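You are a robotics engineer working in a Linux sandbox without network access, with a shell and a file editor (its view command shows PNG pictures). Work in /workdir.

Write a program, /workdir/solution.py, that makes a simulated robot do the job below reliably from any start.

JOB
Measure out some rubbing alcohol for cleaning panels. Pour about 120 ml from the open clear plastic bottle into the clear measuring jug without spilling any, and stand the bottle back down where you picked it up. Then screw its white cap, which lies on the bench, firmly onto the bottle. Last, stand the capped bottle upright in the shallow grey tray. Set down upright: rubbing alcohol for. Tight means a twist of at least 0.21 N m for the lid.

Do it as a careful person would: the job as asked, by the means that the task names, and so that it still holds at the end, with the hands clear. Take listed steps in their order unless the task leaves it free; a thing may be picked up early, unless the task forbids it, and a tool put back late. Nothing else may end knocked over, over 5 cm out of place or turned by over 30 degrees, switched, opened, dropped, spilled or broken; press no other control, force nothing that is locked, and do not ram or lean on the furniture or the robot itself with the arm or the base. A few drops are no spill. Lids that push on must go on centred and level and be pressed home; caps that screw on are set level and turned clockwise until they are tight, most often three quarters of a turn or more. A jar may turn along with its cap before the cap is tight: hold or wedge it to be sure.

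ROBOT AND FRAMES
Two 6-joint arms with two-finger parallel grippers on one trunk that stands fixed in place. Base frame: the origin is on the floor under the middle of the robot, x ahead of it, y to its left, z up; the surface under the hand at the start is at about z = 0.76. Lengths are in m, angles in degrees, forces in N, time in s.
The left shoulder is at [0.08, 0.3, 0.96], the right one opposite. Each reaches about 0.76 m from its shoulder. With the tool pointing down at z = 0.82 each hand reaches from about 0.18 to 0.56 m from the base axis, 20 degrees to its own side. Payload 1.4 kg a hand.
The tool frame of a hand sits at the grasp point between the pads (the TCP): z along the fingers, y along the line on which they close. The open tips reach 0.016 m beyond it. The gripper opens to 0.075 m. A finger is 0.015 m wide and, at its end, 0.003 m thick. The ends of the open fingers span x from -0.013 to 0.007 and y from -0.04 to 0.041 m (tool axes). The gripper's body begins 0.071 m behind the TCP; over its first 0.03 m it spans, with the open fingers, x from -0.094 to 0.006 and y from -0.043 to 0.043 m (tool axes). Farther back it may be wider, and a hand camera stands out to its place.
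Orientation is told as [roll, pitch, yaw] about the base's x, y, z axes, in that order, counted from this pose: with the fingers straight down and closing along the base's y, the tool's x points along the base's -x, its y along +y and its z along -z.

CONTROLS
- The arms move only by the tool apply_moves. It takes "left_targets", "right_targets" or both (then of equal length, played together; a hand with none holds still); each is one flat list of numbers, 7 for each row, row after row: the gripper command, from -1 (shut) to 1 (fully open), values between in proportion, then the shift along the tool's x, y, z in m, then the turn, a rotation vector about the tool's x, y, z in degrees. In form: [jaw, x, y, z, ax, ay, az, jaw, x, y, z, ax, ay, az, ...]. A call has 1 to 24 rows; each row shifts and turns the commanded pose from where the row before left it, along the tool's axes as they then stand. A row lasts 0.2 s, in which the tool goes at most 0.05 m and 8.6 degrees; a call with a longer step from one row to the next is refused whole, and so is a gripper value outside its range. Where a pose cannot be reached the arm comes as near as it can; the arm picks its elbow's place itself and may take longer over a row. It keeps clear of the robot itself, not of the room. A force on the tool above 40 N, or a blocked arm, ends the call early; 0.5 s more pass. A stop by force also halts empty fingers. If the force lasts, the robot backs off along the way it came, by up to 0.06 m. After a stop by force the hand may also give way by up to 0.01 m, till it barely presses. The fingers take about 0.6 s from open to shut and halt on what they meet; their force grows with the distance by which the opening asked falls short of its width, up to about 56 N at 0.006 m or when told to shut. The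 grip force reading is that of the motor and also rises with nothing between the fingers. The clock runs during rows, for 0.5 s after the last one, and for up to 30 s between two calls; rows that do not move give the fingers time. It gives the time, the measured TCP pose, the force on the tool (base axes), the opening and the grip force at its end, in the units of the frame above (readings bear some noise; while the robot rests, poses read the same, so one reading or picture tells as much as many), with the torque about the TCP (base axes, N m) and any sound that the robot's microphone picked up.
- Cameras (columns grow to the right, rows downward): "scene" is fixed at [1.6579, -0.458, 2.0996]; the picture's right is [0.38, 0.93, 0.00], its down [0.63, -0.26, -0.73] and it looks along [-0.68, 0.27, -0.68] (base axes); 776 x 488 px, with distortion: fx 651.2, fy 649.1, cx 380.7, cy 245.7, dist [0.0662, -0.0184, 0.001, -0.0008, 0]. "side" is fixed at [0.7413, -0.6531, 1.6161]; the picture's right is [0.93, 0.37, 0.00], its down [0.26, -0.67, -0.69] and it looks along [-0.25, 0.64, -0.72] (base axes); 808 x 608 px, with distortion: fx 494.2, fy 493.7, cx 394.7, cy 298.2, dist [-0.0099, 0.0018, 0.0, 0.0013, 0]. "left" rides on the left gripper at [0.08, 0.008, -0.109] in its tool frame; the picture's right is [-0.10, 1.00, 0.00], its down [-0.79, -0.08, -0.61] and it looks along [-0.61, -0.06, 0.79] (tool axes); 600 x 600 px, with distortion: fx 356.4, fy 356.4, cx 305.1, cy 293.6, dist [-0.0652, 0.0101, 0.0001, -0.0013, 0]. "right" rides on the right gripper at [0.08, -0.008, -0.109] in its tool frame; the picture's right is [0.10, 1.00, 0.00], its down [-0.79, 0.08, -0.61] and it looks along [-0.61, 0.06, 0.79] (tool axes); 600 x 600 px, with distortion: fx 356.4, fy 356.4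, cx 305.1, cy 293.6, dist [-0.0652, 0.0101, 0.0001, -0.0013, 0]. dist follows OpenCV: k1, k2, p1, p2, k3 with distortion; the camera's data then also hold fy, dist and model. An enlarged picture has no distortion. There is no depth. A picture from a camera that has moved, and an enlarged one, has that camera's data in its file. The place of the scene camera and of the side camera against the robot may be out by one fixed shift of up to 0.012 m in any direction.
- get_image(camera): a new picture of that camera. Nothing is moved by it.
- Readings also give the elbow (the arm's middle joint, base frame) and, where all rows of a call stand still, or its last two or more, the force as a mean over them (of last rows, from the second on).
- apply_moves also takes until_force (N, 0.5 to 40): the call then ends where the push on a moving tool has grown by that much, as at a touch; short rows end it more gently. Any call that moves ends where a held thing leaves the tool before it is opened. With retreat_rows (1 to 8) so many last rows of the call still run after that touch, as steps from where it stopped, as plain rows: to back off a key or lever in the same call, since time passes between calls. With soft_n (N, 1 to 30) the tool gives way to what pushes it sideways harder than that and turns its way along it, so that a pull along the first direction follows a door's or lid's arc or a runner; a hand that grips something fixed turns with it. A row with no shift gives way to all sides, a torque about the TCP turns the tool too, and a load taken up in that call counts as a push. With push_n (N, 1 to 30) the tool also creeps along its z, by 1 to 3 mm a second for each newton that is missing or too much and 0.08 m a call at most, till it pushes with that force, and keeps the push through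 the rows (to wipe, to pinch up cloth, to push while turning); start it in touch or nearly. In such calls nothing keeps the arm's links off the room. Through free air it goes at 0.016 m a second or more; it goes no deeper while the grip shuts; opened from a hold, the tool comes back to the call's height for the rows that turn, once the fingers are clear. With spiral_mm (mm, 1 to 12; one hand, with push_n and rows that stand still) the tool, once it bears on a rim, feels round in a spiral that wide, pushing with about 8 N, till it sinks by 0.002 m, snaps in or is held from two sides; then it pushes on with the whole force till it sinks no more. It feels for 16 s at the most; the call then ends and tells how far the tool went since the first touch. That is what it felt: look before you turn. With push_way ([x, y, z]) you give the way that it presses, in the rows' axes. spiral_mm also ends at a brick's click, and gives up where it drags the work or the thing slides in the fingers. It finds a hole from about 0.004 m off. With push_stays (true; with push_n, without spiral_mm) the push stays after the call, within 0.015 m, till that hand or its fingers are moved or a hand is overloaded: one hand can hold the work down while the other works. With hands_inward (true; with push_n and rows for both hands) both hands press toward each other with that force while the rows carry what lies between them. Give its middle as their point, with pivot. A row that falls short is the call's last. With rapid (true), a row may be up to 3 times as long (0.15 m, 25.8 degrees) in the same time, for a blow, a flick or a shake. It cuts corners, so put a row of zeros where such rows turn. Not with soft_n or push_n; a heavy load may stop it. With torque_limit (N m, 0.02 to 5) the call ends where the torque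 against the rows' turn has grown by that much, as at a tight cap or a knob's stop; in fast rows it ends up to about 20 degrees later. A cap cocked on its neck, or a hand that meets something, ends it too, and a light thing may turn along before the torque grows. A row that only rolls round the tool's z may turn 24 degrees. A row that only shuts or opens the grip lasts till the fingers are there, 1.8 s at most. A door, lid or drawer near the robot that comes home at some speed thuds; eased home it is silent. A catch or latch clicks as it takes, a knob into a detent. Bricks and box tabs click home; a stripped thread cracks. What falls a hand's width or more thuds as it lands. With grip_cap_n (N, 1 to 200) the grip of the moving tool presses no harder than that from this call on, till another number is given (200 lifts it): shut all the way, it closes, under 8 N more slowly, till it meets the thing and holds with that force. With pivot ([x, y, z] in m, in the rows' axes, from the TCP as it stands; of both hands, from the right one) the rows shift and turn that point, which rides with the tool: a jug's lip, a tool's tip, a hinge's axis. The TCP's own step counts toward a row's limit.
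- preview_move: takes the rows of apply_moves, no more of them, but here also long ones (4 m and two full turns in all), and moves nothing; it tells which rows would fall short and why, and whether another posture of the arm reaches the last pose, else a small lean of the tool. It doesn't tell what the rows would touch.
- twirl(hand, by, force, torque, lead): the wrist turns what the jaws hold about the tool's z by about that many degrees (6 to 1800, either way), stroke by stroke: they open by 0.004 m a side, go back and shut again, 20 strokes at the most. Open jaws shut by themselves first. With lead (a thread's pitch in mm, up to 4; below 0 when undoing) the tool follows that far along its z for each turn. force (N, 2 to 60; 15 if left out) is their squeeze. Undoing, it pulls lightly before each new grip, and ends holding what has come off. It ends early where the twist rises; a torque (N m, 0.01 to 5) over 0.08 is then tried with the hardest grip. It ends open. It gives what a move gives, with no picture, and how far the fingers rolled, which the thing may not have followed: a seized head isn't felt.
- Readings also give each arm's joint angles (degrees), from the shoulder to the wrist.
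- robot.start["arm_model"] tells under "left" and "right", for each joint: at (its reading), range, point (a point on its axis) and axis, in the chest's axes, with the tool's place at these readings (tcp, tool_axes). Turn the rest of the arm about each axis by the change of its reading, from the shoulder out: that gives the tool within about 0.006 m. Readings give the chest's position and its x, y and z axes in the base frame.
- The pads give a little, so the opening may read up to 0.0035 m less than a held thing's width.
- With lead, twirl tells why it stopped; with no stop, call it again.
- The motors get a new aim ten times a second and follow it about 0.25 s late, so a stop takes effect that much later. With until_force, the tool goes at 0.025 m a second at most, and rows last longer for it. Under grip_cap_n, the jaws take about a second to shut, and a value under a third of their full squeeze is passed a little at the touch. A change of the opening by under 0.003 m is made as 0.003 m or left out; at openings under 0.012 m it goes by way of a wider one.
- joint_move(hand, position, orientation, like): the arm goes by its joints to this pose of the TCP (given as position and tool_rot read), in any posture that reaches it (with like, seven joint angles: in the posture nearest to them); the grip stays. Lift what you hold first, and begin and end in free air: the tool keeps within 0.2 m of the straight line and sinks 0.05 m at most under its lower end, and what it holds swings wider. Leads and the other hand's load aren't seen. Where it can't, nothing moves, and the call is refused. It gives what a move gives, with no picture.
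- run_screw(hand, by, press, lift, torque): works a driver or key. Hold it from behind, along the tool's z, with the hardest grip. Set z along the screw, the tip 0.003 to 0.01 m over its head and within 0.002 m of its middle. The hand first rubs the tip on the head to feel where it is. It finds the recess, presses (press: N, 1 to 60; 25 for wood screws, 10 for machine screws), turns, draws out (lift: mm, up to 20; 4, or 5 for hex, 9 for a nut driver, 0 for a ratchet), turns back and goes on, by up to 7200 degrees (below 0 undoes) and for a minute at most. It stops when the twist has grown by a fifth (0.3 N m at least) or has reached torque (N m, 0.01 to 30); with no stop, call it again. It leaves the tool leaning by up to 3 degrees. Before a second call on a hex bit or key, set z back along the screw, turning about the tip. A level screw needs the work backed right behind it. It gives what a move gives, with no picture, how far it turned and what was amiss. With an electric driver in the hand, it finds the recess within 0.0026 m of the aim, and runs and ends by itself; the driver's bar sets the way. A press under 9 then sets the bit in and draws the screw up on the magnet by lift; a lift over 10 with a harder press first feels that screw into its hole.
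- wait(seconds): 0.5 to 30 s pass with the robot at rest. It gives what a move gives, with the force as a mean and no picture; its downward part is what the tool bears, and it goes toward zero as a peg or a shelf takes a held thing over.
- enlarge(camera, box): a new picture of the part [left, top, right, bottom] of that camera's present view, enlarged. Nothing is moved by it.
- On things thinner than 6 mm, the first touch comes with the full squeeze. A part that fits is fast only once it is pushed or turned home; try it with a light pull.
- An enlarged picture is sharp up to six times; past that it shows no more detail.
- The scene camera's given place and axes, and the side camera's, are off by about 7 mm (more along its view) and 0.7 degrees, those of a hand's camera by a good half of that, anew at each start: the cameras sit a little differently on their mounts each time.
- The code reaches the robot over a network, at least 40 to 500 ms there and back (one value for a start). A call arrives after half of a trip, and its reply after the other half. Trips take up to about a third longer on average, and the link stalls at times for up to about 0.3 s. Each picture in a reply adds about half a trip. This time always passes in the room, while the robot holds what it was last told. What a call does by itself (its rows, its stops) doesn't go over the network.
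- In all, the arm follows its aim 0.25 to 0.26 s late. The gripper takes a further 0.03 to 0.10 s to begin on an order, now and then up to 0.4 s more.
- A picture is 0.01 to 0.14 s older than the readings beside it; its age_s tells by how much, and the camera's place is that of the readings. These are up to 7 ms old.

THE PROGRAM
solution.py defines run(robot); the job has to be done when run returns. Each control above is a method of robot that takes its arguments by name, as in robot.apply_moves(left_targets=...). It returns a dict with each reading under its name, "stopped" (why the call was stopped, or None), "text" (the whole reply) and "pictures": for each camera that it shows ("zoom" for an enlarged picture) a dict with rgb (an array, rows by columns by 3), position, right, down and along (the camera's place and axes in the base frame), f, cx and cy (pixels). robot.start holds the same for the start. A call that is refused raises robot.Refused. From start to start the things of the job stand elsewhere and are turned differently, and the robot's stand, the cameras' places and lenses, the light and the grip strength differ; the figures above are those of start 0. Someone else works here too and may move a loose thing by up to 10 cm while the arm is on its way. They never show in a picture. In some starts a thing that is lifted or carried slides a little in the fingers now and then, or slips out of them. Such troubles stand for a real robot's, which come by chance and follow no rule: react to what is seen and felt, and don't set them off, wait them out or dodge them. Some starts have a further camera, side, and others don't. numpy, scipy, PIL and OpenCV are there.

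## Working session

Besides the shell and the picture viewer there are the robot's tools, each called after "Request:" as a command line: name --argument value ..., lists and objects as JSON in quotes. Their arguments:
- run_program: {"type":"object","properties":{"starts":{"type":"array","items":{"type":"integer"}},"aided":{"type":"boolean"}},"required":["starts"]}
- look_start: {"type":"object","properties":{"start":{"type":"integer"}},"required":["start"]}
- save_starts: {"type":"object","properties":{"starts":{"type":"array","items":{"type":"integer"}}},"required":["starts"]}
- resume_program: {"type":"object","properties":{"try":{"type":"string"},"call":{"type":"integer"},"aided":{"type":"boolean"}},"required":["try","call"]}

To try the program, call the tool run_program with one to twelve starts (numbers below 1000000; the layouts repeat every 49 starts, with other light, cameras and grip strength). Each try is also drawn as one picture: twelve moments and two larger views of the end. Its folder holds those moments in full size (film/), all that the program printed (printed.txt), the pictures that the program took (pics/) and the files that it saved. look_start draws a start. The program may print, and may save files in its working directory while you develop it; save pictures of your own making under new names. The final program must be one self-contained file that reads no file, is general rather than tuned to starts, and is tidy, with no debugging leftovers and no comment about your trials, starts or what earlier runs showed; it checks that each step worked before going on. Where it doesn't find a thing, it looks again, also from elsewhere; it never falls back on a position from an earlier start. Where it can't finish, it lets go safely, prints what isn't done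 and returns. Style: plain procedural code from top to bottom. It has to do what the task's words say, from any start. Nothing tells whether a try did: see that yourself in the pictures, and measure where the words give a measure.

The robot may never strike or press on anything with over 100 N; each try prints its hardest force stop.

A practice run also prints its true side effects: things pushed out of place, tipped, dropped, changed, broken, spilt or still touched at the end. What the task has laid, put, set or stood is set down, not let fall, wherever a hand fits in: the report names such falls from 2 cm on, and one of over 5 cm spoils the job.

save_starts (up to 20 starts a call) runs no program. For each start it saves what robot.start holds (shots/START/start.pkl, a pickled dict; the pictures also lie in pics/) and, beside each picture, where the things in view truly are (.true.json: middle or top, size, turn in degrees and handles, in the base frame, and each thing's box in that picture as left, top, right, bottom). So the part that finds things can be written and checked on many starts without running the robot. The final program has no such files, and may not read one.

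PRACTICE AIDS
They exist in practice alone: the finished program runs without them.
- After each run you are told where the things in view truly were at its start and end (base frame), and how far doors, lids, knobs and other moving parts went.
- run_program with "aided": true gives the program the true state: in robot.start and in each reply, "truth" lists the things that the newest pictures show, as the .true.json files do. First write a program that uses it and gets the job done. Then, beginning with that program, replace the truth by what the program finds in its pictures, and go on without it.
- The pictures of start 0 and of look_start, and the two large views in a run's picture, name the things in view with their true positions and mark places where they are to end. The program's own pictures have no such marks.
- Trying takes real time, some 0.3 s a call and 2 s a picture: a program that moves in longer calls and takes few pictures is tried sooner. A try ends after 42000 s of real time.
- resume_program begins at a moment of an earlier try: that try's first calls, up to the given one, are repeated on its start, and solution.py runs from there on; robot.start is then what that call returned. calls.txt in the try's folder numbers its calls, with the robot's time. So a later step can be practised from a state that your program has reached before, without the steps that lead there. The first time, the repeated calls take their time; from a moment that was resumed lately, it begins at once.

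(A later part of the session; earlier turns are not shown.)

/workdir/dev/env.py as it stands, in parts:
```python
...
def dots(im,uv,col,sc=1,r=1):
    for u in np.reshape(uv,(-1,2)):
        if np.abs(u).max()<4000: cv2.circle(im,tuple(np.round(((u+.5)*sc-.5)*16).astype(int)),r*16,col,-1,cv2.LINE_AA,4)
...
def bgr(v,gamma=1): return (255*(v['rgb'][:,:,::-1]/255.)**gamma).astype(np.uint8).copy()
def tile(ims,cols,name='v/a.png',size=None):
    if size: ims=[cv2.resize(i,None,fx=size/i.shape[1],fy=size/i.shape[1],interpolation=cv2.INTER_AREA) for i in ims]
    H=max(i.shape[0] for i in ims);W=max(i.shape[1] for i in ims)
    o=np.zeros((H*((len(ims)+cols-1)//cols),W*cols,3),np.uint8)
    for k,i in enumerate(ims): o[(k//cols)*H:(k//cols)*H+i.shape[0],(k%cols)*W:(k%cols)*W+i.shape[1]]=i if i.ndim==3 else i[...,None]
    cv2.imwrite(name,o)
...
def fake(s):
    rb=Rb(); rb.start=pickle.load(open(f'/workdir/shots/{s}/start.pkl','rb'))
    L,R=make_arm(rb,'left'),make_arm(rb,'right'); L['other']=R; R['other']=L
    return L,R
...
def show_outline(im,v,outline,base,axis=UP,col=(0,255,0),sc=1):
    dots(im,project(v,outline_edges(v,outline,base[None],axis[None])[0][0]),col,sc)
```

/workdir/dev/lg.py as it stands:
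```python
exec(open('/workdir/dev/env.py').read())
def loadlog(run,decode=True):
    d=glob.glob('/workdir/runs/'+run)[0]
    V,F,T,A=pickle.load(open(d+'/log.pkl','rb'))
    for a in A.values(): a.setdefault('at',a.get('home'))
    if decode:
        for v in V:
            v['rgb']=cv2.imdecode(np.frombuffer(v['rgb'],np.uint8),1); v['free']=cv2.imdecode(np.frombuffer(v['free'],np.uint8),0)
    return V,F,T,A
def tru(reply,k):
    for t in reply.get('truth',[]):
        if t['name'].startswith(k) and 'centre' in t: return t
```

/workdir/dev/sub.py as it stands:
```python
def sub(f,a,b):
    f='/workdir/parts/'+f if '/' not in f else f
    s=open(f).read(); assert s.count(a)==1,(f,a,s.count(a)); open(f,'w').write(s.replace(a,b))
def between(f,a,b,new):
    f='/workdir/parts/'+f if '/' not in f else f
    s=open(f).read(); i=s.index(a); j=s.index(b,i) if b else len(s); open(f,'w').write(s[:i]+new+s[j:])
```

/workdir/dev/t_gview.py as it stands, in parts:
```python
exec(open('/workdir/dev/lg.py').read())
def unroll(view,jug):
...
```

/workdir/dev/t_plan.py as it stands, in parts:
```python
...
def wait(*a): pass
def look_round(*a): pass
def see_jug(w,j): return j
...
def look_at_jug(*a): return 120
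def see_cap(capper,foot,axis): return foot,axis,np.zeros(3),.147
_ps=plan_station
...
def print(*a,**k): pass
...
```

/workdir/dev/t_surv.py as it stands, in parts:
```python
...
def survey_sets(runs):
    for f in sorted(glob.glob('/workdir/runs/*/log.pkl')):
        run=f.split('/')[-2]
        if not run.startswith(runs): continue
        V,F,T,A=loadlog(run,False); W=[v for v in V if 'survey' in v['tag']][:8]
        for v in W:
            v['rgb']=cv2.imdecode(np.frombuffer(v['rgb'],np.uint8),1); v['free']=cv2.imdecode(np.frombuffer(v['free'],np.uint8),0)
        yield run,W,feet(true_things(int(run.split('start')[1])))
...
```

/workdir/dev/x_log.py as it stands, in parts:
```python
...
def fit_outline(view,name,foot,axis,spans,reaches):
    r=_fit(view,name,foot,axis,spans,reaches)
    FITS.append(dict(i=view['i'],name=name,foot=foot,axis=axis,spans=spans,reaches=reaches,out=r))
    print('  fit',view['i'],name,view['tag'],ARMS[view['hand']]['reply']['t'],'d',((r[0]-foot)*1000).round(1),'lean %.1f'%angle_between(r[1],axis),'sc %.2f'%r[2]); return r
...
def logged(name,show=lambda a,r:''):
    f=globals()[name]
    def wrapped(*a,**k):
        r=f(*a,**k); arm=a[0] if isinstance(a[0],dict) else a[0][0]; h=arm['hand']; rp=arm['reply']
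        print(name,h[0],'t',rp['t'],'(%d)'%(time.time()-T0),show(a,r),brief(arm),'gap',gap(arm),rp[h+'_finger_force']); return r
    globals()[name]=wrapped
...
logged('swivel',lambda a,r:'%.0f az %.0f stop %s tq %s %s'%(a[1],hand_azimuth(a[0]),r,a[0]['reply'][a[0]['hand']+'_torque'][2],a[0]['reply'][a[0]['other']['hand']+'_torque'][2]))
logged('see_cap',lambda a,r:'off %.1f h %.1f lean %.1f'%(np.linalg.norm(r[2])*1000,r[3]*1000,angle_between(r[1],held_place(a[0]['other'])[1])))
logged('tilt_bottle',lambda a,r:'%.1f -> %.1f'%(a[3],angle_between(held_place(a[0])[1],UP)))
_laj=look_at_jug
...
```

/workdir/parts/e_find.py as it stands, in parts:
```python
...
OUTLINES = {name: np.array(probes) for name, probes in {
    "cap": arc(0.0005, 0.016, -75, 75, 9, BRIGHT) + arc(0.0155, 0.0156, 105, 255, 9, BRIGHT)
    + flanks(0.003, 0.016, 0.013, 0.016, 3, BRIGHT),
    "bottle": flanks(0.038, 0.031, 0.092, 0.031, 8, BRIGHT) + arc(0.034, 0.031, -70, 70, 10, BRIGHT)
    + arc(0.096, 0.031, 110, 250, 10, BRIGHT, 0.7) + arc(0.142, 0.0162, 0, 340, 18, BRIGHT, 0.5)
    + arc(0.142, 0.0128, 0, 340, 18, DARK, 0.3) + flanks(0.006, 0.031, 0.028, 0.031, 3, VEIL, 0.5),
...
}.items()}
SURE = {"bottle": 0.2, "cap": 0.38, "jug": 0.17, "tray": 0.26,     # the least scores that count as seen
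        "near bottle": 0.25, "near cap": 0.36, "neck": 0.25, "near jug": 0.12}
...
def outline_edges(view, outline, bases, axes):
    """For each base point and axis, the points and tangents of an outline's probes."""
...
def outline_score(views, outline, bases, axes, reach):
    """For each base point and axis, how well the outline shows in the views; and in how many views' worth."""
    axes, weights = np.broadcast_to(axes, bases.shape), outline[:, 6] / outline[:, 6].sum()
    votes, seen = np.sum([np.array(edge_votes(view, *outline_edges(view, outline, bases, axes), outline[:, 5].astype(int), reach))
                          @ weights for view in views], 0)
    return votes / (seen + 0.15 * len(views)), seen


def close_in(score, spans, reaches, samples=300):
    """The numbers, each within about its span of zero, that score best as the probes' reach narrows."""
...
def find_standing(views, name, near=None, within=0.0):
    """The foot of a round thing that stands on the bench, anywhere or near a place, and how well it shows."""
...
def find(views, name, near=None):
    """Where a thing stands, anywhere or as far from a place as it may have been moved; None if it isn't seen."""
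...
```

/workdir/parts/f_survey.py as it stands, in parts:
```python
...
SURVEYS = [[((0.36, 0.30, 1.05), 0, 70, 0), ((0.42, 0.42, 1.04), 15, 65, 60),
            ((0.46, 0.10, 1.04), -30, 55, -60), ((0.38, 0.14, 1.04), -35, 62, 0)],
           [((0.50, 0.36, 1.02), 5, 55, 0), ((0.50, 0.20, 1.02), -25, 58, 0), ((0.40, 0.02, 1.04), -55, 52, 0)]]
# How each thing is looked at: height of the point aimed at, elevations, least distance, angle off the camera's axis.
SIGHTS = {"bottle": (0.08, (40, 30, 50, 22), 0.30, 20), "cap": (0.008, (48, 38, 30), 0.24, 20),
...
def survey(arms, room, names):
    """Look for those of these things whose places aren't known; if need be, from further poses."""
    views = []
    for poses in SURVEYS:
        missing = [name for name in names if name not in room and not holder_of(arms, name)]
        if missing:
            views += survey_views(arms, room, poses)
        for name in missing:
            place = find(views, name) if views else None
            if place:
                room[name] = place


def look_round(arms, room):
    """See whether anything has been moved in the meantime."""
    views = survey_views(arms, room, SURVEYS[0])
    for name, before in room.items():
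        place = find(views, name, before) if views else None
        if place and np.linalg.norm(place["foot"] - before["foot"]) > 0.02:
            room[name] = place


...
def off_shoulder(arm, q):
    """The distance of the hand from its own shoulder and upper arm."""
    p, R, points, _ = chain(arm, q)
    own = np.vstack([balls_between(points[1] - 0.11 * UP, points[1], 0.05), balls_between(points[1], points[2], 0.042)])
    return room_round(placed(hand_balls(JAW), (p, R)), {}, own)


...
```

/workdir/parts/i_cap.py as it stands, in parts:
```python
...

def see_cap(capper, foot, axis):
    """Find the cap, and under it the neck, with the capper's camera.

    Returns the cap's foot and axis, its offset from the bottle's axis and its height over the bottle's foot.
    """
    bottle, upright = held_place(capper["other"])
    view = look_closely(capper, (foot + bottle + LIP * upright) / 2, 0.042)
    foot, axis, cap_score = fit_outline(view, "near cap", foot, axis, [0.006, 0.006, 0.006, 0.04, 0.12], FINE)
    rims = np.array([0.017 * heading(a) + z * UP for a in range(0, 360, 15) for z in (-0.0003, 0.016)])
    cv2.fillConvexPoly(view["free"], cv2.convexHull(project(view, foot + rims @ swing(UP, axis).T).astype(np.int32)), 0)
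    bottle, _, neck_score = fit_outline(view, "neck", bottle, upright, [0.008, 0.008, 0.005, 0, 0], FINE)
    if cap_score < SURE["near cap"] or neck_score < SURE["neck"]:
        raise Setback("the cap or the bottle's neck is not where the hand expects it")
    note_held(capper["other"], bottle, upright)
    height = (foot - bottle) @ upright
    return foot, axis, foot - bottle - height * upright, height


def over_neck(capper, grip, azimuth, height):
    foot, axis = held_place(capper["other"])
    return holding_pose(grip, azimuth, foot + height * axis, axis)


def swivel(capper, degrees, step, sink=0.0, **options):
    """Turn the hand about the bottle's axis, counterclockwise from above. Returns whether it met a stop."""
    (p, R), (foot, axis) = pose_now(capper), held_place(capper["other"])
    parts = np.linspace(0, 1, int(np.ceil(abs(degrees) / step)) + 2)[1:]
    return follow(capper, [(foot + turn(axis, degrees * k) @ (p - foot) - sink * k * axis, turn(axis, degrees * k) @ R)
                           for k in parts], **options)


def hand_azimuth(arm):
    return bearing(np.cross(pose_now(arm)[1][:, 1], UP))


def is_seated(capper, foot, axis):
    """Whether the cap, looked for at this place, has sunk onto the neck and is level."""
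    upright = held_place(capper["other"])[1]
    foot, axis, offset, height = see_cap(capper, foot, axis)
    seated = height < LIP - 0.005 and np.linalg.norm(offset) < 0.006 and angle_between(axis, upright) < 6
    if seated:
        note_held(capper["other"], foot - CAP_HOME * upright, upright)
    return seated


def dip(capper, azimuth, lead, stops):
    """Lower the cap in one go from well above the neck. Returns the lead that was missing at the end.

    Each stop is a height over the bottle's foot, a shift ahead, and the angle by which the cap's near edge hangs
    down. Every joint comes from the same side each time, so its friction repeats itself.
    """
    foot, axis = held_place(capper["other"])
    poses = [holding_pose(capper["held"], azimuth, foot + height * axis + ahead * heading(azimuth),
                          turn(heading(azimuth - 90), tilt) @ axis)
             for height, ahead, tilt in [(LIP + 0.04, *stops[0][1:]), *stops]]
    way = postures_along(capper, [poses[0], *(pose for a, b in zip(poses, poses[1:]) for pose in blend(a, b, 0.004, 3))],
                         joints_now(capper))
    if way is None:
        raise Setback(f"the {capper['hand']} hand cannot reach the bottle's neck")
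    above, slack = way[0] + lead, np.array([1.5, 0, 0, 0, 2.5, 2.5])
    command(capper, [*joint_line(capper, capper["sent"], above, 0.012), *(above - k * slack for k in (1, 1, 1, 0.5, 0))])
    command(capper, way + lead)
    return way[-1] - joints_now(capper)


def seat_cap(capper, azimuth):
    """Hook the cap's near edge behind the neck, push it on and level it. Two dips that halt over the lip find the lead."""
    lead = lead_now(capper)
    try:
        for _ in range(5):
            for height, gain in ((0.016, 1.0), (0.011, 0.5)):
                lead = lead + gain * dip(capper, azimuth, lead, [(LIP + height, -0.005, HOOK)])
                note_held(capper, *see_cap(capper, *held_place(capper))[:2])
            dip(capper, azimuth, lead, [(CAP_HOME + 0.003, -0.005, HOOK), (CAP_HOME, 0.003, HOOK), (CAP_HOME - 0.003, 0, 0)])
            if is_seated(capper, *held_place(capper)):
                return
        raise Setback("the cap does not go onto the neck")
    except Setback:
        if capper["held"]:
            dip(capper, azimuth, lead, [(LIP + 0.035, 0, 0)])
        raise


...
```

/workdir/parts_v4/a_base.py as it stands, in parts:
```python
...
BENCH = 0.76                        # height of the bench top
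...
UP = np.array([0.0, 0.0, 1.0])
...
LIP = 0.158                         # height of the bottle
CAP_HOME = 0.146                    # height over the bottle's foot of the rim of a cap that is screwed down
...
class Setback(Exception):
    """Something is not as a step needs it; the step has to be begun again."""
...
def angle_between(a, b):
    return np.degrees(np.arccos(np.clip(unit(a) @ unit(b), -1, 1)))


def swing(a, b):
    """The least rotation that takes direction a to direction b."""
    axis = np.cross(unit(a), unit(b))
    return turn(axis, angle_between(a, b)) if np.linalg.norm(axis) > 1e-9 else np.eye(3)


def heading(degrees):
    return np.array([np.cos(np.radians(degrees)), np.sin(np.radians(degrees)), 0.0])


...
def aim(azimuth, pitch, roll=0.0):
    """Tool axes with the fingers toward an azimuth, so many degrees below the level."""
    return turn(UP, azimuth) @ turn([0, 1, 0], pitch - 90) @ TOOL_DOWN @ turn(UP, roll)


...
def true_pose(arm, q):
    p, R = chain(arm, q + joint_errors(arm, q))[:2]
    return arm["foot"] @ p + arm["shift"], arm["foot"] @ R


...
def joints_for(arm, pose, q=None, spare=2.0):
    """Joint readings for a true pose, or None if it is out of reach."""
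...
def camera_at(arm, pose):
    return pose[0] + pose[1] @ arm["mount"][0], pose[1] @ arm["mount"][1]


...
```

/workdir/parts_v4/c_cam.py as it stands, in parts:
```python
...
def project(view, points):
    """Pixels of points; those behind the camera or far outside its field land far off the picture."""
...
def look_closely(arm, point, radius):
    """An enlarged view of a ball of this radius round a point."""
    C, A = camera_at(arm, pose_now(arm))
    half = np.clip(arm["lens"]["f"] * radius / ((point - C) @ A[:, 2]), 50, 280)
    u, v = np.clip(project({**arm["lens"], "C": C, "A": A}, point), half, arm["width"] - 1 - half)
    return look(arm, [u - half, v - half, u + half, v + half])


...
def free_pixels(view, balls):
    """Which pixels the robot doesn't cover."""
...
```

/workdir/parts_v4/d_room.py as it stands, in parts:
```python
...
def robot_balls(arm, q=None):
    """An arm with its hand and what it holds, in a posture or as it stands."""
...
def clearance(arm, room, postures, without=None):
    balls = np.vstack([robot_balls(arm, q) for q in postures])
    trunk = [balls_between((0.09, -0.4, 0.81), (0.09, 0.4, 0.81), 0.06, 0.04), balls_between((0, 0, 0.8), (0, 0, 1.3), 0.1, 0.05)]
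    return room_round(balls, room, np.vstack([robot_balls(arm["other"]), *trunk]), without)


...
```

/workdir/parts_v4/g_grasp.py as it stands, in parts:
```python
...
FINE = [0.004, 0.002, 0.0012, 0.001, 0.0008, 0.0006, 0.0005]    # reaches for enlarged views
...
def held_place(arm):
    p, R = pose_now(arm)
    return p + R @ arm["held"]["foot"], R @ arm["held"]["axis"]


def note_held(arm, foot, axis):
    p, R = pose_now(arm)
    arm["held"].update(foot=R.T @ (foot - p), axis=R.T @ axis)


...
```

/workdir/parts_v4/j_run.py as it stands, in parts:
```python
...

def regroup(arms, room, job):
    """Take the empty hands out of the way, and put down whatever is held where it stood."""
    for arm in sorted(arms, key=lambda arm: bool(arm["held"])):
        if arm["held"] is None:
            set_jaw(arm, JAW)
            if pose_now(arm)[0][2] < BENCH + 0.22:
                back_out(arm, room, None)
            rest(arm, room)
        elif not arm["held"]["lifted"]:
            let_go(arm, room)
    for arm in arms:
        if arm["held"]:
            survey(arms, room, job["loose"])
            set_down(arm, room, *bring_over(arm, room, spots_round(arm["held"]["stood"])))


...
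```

```bash
cd /workdir; for s in 211 214; do grep -B9 -m1 "While screw" runs/034_start$s/log.txt | sed -E 's/ +/ /g; s/see_cap<is_seated<tighten<screw_cap//' | cut -c1-170; done; cat > /tmp/q.py <<'E'
exec(open('/workdir/dev/lg.py').read())
ims=[]
for r in ('034_start211','034_start214'):
    V,F,T,A=loadlog(r)
    I=[f['i'] for f in F if f['name']=='neck' and 'tighten' in V[f['i']]['tag']]
    j=next(k for k in range(len(I)-1) if I[k+1]-I[k]>3)
    for i in (I[j-1],I[j],I[j+1]):
        v=V[i]; im=bgr(v,.8)
        for f in F:
            if f['i']==i: show_outline(im,v,OUTLINES[f['name']],f['out'][0],f['out'][1],(0,0,255) if f['name']=='neck' else (0,200,0))
        im=cv2.resize(im,(500,500),interpolation=cv2.INTER_AREA)[::-1,::-1].copy(); cv2.putText(im,r[-3:]+' '+str(i),(5,20),0,.7,(0,255,255),2); ims.append(im)
tile(ims,3)
E
python3 /tmp/q.py
```

```text
set_jaw l t 489.1 (2046) 0.000 p [0.4859 0.0506 0.928 ] R[0.489 0.056 0.84 ]/2/27 L[0.489 0.053 0.915]/2/83 gap 0.0306 27.9
 STOP 495.8 ['command', 'play', 'follow', 'swivel'] stopped in row 15 (left hand): the torque grew by the amount asked; the commanded pose is now the measured one
swivel l t 495.8 (2068) -45 az -79 stop True tq -0.12 0.19 R[0.49 0.057 0.84 ]/3/26 L[0.489 0.054 0.914]/3/46 gap 0.0306 28.1
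set_jaw l t 498.5 (2076) 0.050 p [0.4873 0.0536 0.9247] R[0.49 0.057 0.84 ]/3/26 L[0.489 0.054 0.914]/3/46 gap 0.0496 0.0
swivel l t 500.7 (2083) 37 az -41 stop False tq -0.12 0.02 R[0.491 0.056 0.84 ]/3/26 L[0.49 0.053 0.914]/3/45 gap 0.0496 0.1
 fit 75 near cap  500.7 d [ 0. -0.3 -0.7] lean 1.9 sc 0.62
 fit 75 neck  500.7 d [-5. 4.2 2.9] lean 0.0 sc 0.45
see_cap l t 500.7 (2086) off 6.7 h 142.4 lean 1.9 R[0.491 0.056 0.84 ]/3/26 L[0.49 0.053 0.914]/3/45 gap 0.0496 0.1
is_seated l t 500.7 (2086) False R[0.491 0.056 0.84 ]/3/26 L[0.49 0.053 0.914]/3/45 gap 0.0496 0.1
While screwing the cap on: the cap does not sit level on the neck.
is_seated r t 395.3 (1920) True R[ 0.367 -0.097 0.839]/0/75 L[ 0.368 -0.097 0.915]/0/125 gap 0.0496 0.1
set_jaw r t 399.1 (1930) 0.000 p [ 0.3695 -0.1006 0.9269] R[ 0.367 -0.097 0.839]/0/75 L[ 0.367 -0.097 0.915]/0/125 gap 0.0304 31.3
swivel r t 403.1 (1944) -45 az 63 stop False tq 0.1 -0.06 R[ 0.367 -0.097 0.839]/0/75 L[ 0.368 -0.097 0.915]/1/81 gap 0.0304 31.6
set_jaw r t 406.0 (1953) 0.050 p [ 0.3673 -0.0989 0.9268] R[ 0.367 -0.097 0.839]/0/75 L[ 0.367 -0.097 0.915]/0/81 gap 0.0496 0.1
swivel r t 408.4 (1960) 44 az 106 stop False tq -0.04 0.05 R[ 0.367 -0.097 0.839]/0/75 L[ 0.367 -0.097 0.915]/0/81 gap 0.0496 0.1
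 fit 61 near cap  408.4 d [ 0.3 -0.5 -0.6] lean 0.8 sc 0.65
 fit 61 neck  408.4 d [-1.7 7.2 -5.3] lean 0.0 sc 0.40
see_cap r t 408.4 (1964) off 8.0 h 150.7 lean 0.8 R[ 0.367 -0.097 0.839]/0/75 L[ 0.367 -0.097 0.915]/0/81 gap 0.0496 0.1
is_seated r t 408.4 (1964) False R[ 0.367 -0.097 0.839]/0/75 L[ 0.367 -0.097 0.915]/0/81 gap 0.0496 0.1
While screwing the cap on: the cap does not sit level on the neck.
```

View /workdir/v/a.png

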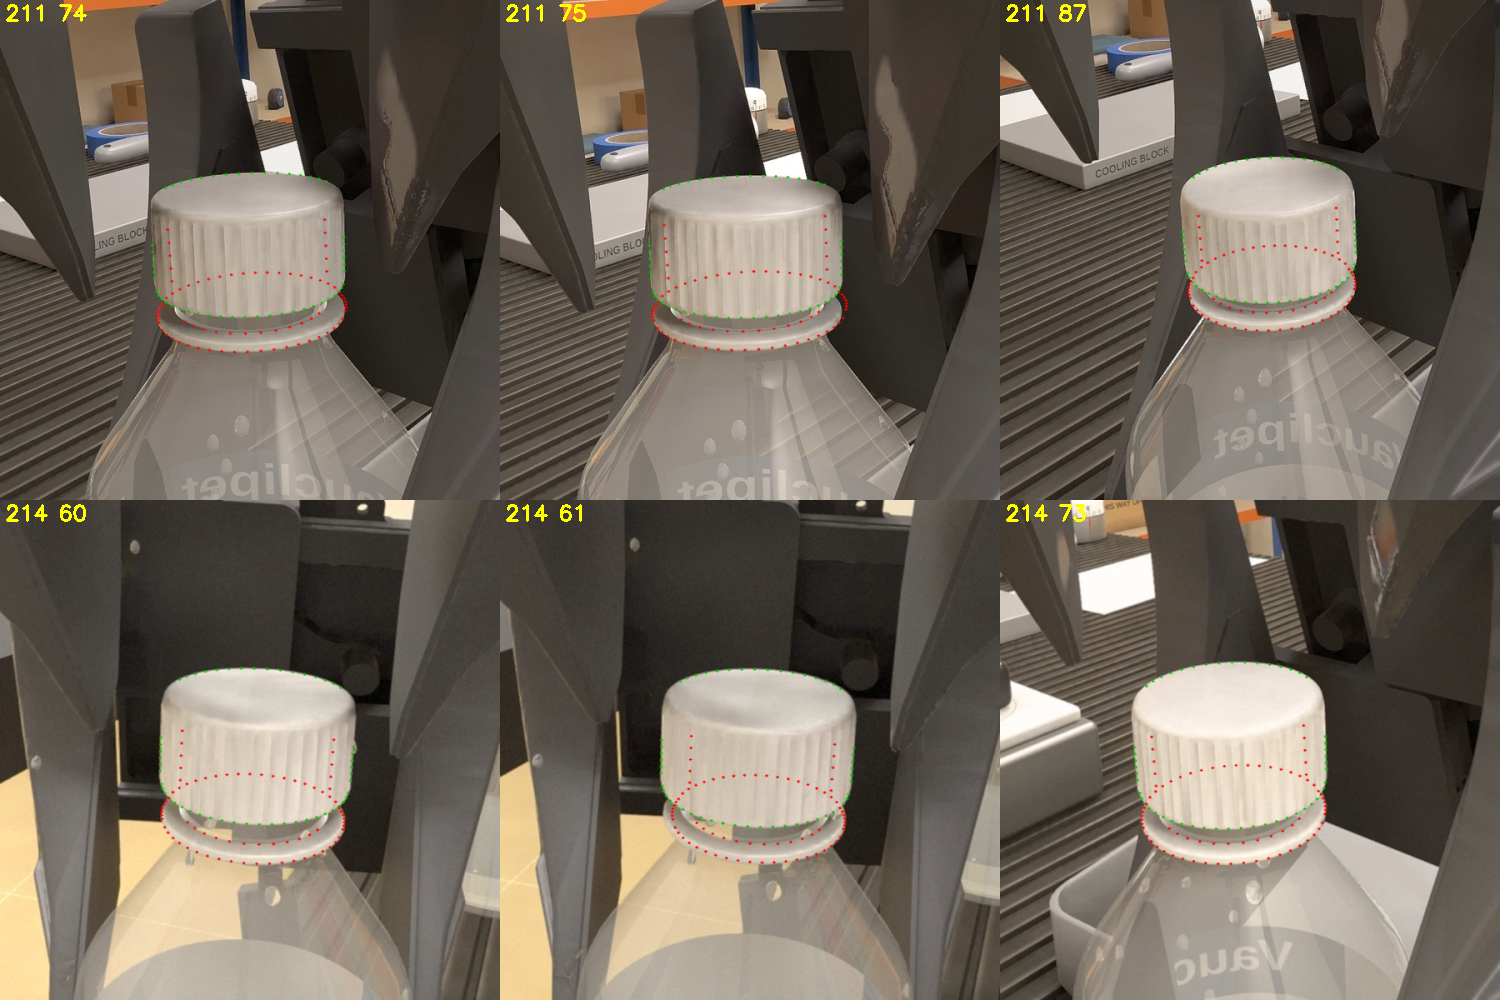

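```bash
cd /workdir; cat > dev/t_seat.py <<'E'
exec(open('/workdir/dev/lg.py').read())
for r in sys.argv[1:]:
    V,F,T,A=loadlog(r); yes=[]; no=[]
    for f in F:
        v=V[f['i']]
        if f['name']=='near cap' and 'see_cap' in v['tag'] and 'lid' in v['truth'] and 'rub' in v['truth']:
            foot,axis,_=f['out']; h=v['truth']['lid']['centre'][2]-v['truth']['rub']['centre'][2]
            if h>.092: continue
            b,_,sc=fit_outline(v,'neck',foot-CAP_HOME*axis,axis,[.001,.001,.008,0,0],FINE); v.pop('shades')
            (yes if h<.082 else no).append(((foot-b)@axis*1000,sc))
    yes,no=np.array(yes).reshape(-1,2),np.array(no).reshape(-1,2)
    print(r,'seated',len(yes),yes.min(0).round(2) if len(yes) else '',yes.max(0).round(2) if len(yes) else '','| not',' '.join('%.0f/%.2f'%tuple(x) for x in no),flush=True)
E
(python3 dev/t_seat.py 034_start206 034_start211 034_start214 034_start230 032_start193 033_start193 024_start105 024_start117 > /tmp/s1 & python3 dev/t_seat.py 025_start193 025_start158 025_start187 025_start169 030_start193 024_start109 024_start113 > /tmp/s2; wait); cat /tmp/s1 /tmp/s2
```

```text
034_start206 seated 8 [144.93   0.51] [147.79   0.6 ] | not 
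034_start211 seated 10 [144.15   0.49] [147.27   0.62] | not 
034_start214 seated 9 [144.79   0.45] [148.5    0.55] | not 
034_start230 seated 8 [144.28   0.47] [147.26   0.55] | not 
032_start193 seated 4 [147.97   0.51] [150.01   0.57] | not 162/0.43 160/0.63 162/0.42 162/0.45 160/0.44 146/-0.07 159/0.62 159/0.45 158/0.23 156/0.11
033_start193 seated 7 [147.14   0.5 ] [148.21   0.58] | not 157/0.27
024_start105 seated 8 [145.11   0.45] [147.97   0.56] | not 161/0.61
024_start117 seated 9 [143.66   0.36] [148.11   0.57] | not 161/0.67
025_start193 seated 8 [145.11   0.42] [148.17   0.57] | not 159/0.60 159/0.56 158/0.47 161/0.35 159/0.57 158/0.50 158/0.48 162/0.59 158/0.46 158/0.47 158/0.44 158/0.41 158/0.51 162/0.61
025_start158 seated 8 [145.09   0.44] [147.92   0.62] | not 159/0.57 159/0.58 160/0.59 146/-0.13 163/0.47
025_start187 seated 8 [144.78   0.42] [148.04   0.59] | not 158/0.59
025_start169 seated 8 [145.07   0.46] [148.03   0.57] | not 162/0.62 161/0.63
030_start193 seated 2 [145.86   0.08] [147.56   0.57] | not 158/0.45 156/0.34 155/0.23 155/0.31 155/0.24 146/-0.07
024_start109 seated 8 [145.07   0.53] [148.02   0.61] | not 160/0.67
024_start113 seated 8 [145.26   0.41] [148.19   0.57] | not 161/0.62 161/0.62
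```

```bash
cd /workdir; cat > /tmp/e.py <<'E'
exec(open('/workdir/dev/sub.py').read())
between('i_cap.py','def see_cap(','def over_neck(','''def see_cap(capper, foot, axis):
    """The cap's foot and axis as the capper's camera sees them, and the view with the cap masked out."""
    bottle, upright = held_place(capper["other"])
    view = look_closely(capper, (foot + bottle + LIP * upright) / 2, 0.042)
    foot, axis, score = fit_outline(view, "near cap", foot, axis, [0.006, 0.006, 0.006, 0.04, 0.12], FINE)
    if score < SURE["near cap"]:
        raise Setback("the cap is not where the hand expects it")
    rims = np.array([0.017 * heading(a) + z * UP for a in range(0, 360, 15) for z in (-0.0003, 0.016)])
    cv2.fillConvexPoly(view["free"], cv2.convexHull(project(view, foot + rims @ swing(UP, axis).T).astype(np.int32)), 0)
    return foot, axis, view


def line_up(capper):
    """See, in one picture, how the cap lies in the fingers and where the neck is under it."""
    *cap, view = see_cap(capper, *held_place(capper))
    *bottle, score = fit_outline(view, "neck", *held_place(capper["other"]), [0.008, 0.008, 0.005, 0, 0], FINE)
    if score < SURE["neck"]:
        raise Setback("the bottle's neck is not where the hand expects it")
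    note_held(capper, *cap)
    note_held(capper["other"], *bottle)


def is_seated(capper, foot, axis):
    """Whether the cap, looked for at this place, is level and has sunk close to the collar of the neck."""
    upright = held_place(capper["other"])[1]
    foot, axis, view = see_cap(capper, foot, axis)
    bottle, _, score = fit_outline(view, "neck", foot - CAP_HOME * axis, axis, [0.001, 0.001, 0.008, 0, 0], FINE)
    seated = score > SURE["neck"] and (foot - bottle) @ axis < LIP - 0.005 and angle_between(axis, upright) < 8
    if seated:
        note_held(capper["other"], foot - CAP_HOME * upright, upright)
    return seated


''')
s=open('/workdir/parts/i_cap.py').read(); i=s.rindex('def is_seated('); j=s.index('def dip('); open('/workdir/parts/i_cap.py','w').write(s[:i]+s[j:])
sub('i_cap.py','note_held(capper, *see_cap(capper, *held_place(capper))[:2])','line_up(capper)')
between('/workdir/dev/x_log.py',"logged('see_cap'","logged('tilt_bottle'","logged('line_up',lambda a,r:'off %s'%((held_place(a[0])[0]-held_place(a[0]['other'])[0])*1000).round(1))\n")
sub('/workdir/dev/t_plan.py','def see_cap(capper,foot,axis): return foot,axis,np.zeros(3),.147','def line_up(c): pass\ndef is_seated(*a): return True')
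E
python3 /tmp/e.py
cat > dev/t_miss.py <<'E'
exec(open('/workdir/dev/lg.py').read())
def show(r,name,foot,idx,rad):
    ims=[]
    for v in [V[i] for i in idx]:
        sc,seen=outline_score([v],OUTLINES[name],foot[None],UP,.002)
        u=project(v,foot+(.008 if name=='cap' else .08)*UP); d=np.linalg.norm(foot-v['C']); h=max(12,int(v['f']*rad/d))
        im=cv2.warpAffine(bgr(v,.8),np.array([[100/h,0,100-u[0]*100/h],[0,100/h,100-u[1]*100/h]]),(200,200),flags=cv2.INTER_CUBIC)
        dots(im,(project(v,outline_edges(v,OUTLINES[name],foot[None],UP[None])[0][0])-u)*100/h+100,(0,255,0))
        im=im[::-1,::-1].copy(); cv2.putText(im,'%d %.2f %.1f'%(v['i'],sc[0],seen[0]),(3,14),0,.5,(0,255,255),1); ims.append(im)
    print(r,name,find_standing([V[i] for i in idx],name),find_standing([V[i] for i in idx],name,foot,.02)); return ims
V,F,T,A=loadlog('034_start211'); ims=show('211','cap',np.array([.432,.019,BENCH]),range(8),.04)+show('211','cap',np.array([.432,.019,BENCH]),range(14,22),.04)
V,F,T,A=loadlog('034_start214'); idx=[v['i'] for v in V if 'look_round' in v['tag']][8:]; ims+=show('214','bottle',np.r_[V[idx[0]]['truth']['rub']['centre'][:2],BENCH],idx,.11)
tile(ims,8)
E
python3 dev/t_miss.py
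```

```text
211 cap (array([0.4337, 0.0209, 0.76  ]), np.float64(0.3661516438875781)) (array([0.4339, 0.0208, 0.76  ]), np.float64(0.36633772292492))
211 cap (array([0.434 , 0.0187, 0.76  ]), np.float64(0.39208482045426796)) (array([0.434 , 0.0188, 0.76  ]), np.float64(0.39202624108928213))
214 bottle (array([ 0.368 , -0.0964,  0.76  ]), np.float64(0.16746705272469306)) (array([ 0.3676, -0.0967,  0.76  ]), np.float64(0.16946557717801175))
```

View /workdir/v/a.png

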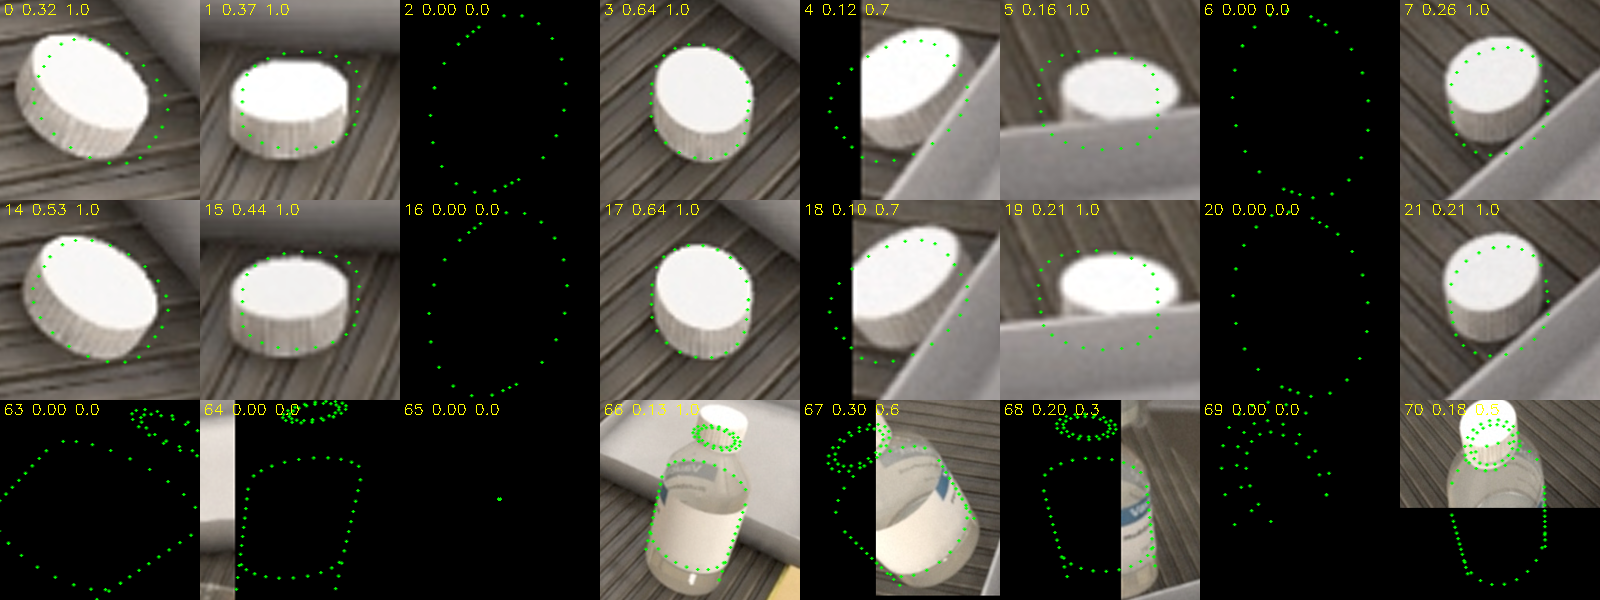

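```bash
cd /workdir; cat dev/t_surv.py | head -20; cat > dev/t_surv3.py <<'E'
exec(open('/workdir/dev/t_surv.py').read().split("if __name__")[0])
def best(W,name,true,reaches):
    outline=OUTLINES[name]; spots=np.mgrid[0.26:0.80:0.009,-0.66:0.62:0.009].reshape(2,-1).T; spots=np.c_[spots,np.full(len(spots),BENCH)]
    scores=outline_score(W,outline[::2],spots,UP,.007)[0]; scores[np.linalg.norm(spots-true,axis=1)<.035]=-1; C=[true]
    for k in range(3):
        s=spots[scores.argmax()]; scores[np.linalg.norm(spots-s,axis=1)<.025]=-1; C.append(s)
    o=[]
    for r in reaches:
        S=[close_in(lambda x,reach:outline_score(W,outline,s+x@np.eye(2,3),UP,reach)[0],[.007,.007],[.004,r,r],80)[1] for s in C]
        o+=[S[0],max(S[1:])]
    return o
R={n:[] for n in('cap','bottle','jug')}
for run,W,Tr in survey_sets(tuple(sys.argv[1].split(','))):
    for n in R: R[n].append(best(W,n,Tr[n],(.002,.0035)))
for n in R:
    a=np.array(R[n]); print(n,len(a),'true lowest',np.sort(a[:,0])[:3].round(2),np.sort(a[:,2])[:3].round(2),'decoy highest',np.sort(a[:,1])[-3:].round(2),np.sort(a[:,3])[-3:].round(2))
E
(python3 dev/t_surv3.py 013,018 > /tmp/s1 2>&1 & python3 dev/t_surv3.py 019,024,025,034 > /tmp/s2 2>&1; wait); tail -n4 /tmp/s1 /tmp/s2
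```

```text
exec(open('/workdir/dev/t_neck.py').read())
def survey_sets(runs):
    for f in sorted(glob.glob('/workdir/runs/*/log.pkl')):
        run=f.split('/')[-2]
        if not run.startswith(runs): continue
        V,F,T,A=loadlog(run,False); W=[v for v in V if 'survey' in v['tag']][:8]
        for v in W:
            v['rgb']=cv2.imdecode(np.frombuffer(v['rgb'],np.uint8),1); v['free']=cv2.imdecode(np.frombuffer(v['free'],np.uint8),0)
        yield run,W,feet(true_things(int(run.split('start')[1])))
def best_false(views,name,truth):
    outline=OUTLINES[name]; spots=np.mgrid[0.26:0.80:0.009,-0.66:0.62:0.009].reshape(2,-1).T; spots=np.c_[spots,np.full(len(spots),BENCH)]
    sc=outline_score(views,outline[::2],spots,UP,.007)[0]; d=np.linalg.norm(spots-truth,axis=1); ct=sc[d<.012].max(); sc[d<.025]=-1; cf=sc.max(); out=[]
    for k in range(3):
        s=spots[sc.argmax()]; sc[np.linalg.norm(spots-s,axis=1)<.025]=-1
        x,score=close_in(lambda x,reach: outline_score(views,outline,s+x@np.eye(2,3),UP,reach)[0],[.009,.009],[.004,.003,.002,.002],100)
        if np.linalg.norm(s+x@np.eye(2,3)-truth)>.015: out.append(score)
    return ct,cf,max(out or [0])
==> /tmp/s1 <==
cap 2 true lowest [0.54 0.58] [0.56 0.6 ] decoy highest [0.29 0.31] [0.35 0.38]
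bottle 2 true lowest [0.39 0.42] [0.39 0.41] decoy highest [0.1  0.11] [0.14 0.14]
jug 2 true lowest [0.33 0.35] [0.39 0.4 ] decoy highest [0.13 0.14] [0.16 0.16]

==> /tmp/s2 <==
cap 15 true lowest [0.37 0.44 0.45] [0.47 0.5  0.51] decoy highest [0.3 0.3 0.3] [0.37 0.37 0.39]
bottle 15 true lowest [0.21 0.26 0.28] [0.27 0.29 0.35] decoy highest [0.13 0.14 0.14] [0.15 0.15 0.16]
jug 15 true lowest [0.22 0.25 0.3 ] [0.26 0.32 0.36] decoy highest [0.14 0.15 0.15] [0.21 0.22 0.22]
```

```bash
cd /workdir; cat > /tmp/q.py <<'E'
exec(open('/workdir/dev/env.py').read())
L,R=fake(0)
def cover(poses,name):
    spots=np.array([(x,y,BENCH) for x in np.arange(.28,.75,.06) for y in np.arange(-.6,.61,.1)]); n=np.zeros(len(spots))
    for arm in (L,R):
        for p,az,pi,ro in poses:
            s=arm['side']; q=joints_for(arm,(np.array(p)*[1,s,1],aim(az*s,pi,ro*s)))
            if q is None: print('no',p); continue
            C,A=camera_at(arm,true_pose(arm,q)); v={**arm['lens'],'dist':np.array(arm['lens']['dist']),'C':C,'A':A,'rgb':np.zeros((600,600,3),np.uint8)}
            v['free']=free_pixels(v,robot_balls(arm,q))
            n+=outline_score([v],OUTLINES[name],spots,UP,.002)[1]>.9
    return n.reshape(-1,13).astype(int)
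a=cover(SURVEYS[0],'bottle'); b=cover(SURVEYS[1],'bottle')
ex=[((0.27,0.26,1.06),-55,66,0),((0.26,0.26,1.06),45,70,0)]
c=cover(ex,'bottle')
for i in range(len(a)): print('%.2f'%(.28+.06*i),''.join(map(str,a[i])),''.join(map(str,b[i])),''.join(map(str,c[i])))
for p,az,pi,ro in ex: q=joints_for(L,(np.array(p),aim(az,pi,ro))); print(q, q is not None and (off_shoulder(L,q),clearance(L,{},[q])))
E
python3 /tmp/q.py
```

```text
no (0.26, 0.26, 1.06)
no (0.26, 0.26, 1.06)
0.28 0000000000000 1111100011111 0000110110000
0.34 0000112100000 1111100011111 0000112110000
0.40 0233322333300 1111110111111 0000122210000
0.46 1232232322321 0000110110000 0002222221000
0.52 1432234322341 0001132311000 0112212122100
0.58 3313136313133 0222434342210 1111210121111
0.64 3202246442023 2234432344322 1111210221111
0.70 2103553552012 3334233324332 1111210121111
[  5.1067 -17.2446  99.8036  81.6445  71.6635 -47.3016] (np.float64(0.1079998681422618), np.float64(0.04715808001388223))
None False
```

```bash
cd /workdir; cat > /tmp/e.py <<'E'
exec(open('/workdir/dev/sub.py').read())
sub('f_survey.py','''           [((0.50, 0.36, 1.02), 5, 55, 0), ((0.50, 0.20, 1.02), -25, 58, 0), ((0.40, 0.02, 1.04), -55, 52, 0)]]''','''           [((0.50, 0.36, 1.02), 5, 55, 0), ((0.50, 0.20, 1.02), -25, 58, 0),
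            ((0.40, 0.02, 1.04), -55, 52, 0), ((0.27, 0.26, 1.06), -55, 66, 0)]]''')
sub('f_survey.py','place = find(views, name, before) if views else None\n        if place and np','place = find(views, name) if views else None\n        if place and np')
sub('e_find.py','{"bottle": 0.2, "cap": 0.38, "jug": 0.17, "tray": 0.26,','{"bottle": 0.18, "cap": 0.34, "jug": 0.18, "tray": 0.28,')
sub('j_run.py','''                regroup(arms, room, job)
            survey''','''                regroup(arms, room, job)
            if attempt > 1:
                look_round(arms, room)
            survey''')
E
python3 /tmp/e.py; ls runs/034_start211 runs/034_start211/film
```

```text
runs/034_start211:
calls.txt
film
film.png
log.pkl
log.txt
pics
printed.txt
solution.py

runs/034_start211/film:
00_0s.png
01_29s.png
02_59s.png
03_101s.png
04_130s.png
05_168s.png
06_211s.png
07_263s.png
08_335s.png
09_468s.png
10_584s.png
11_690s.png
```

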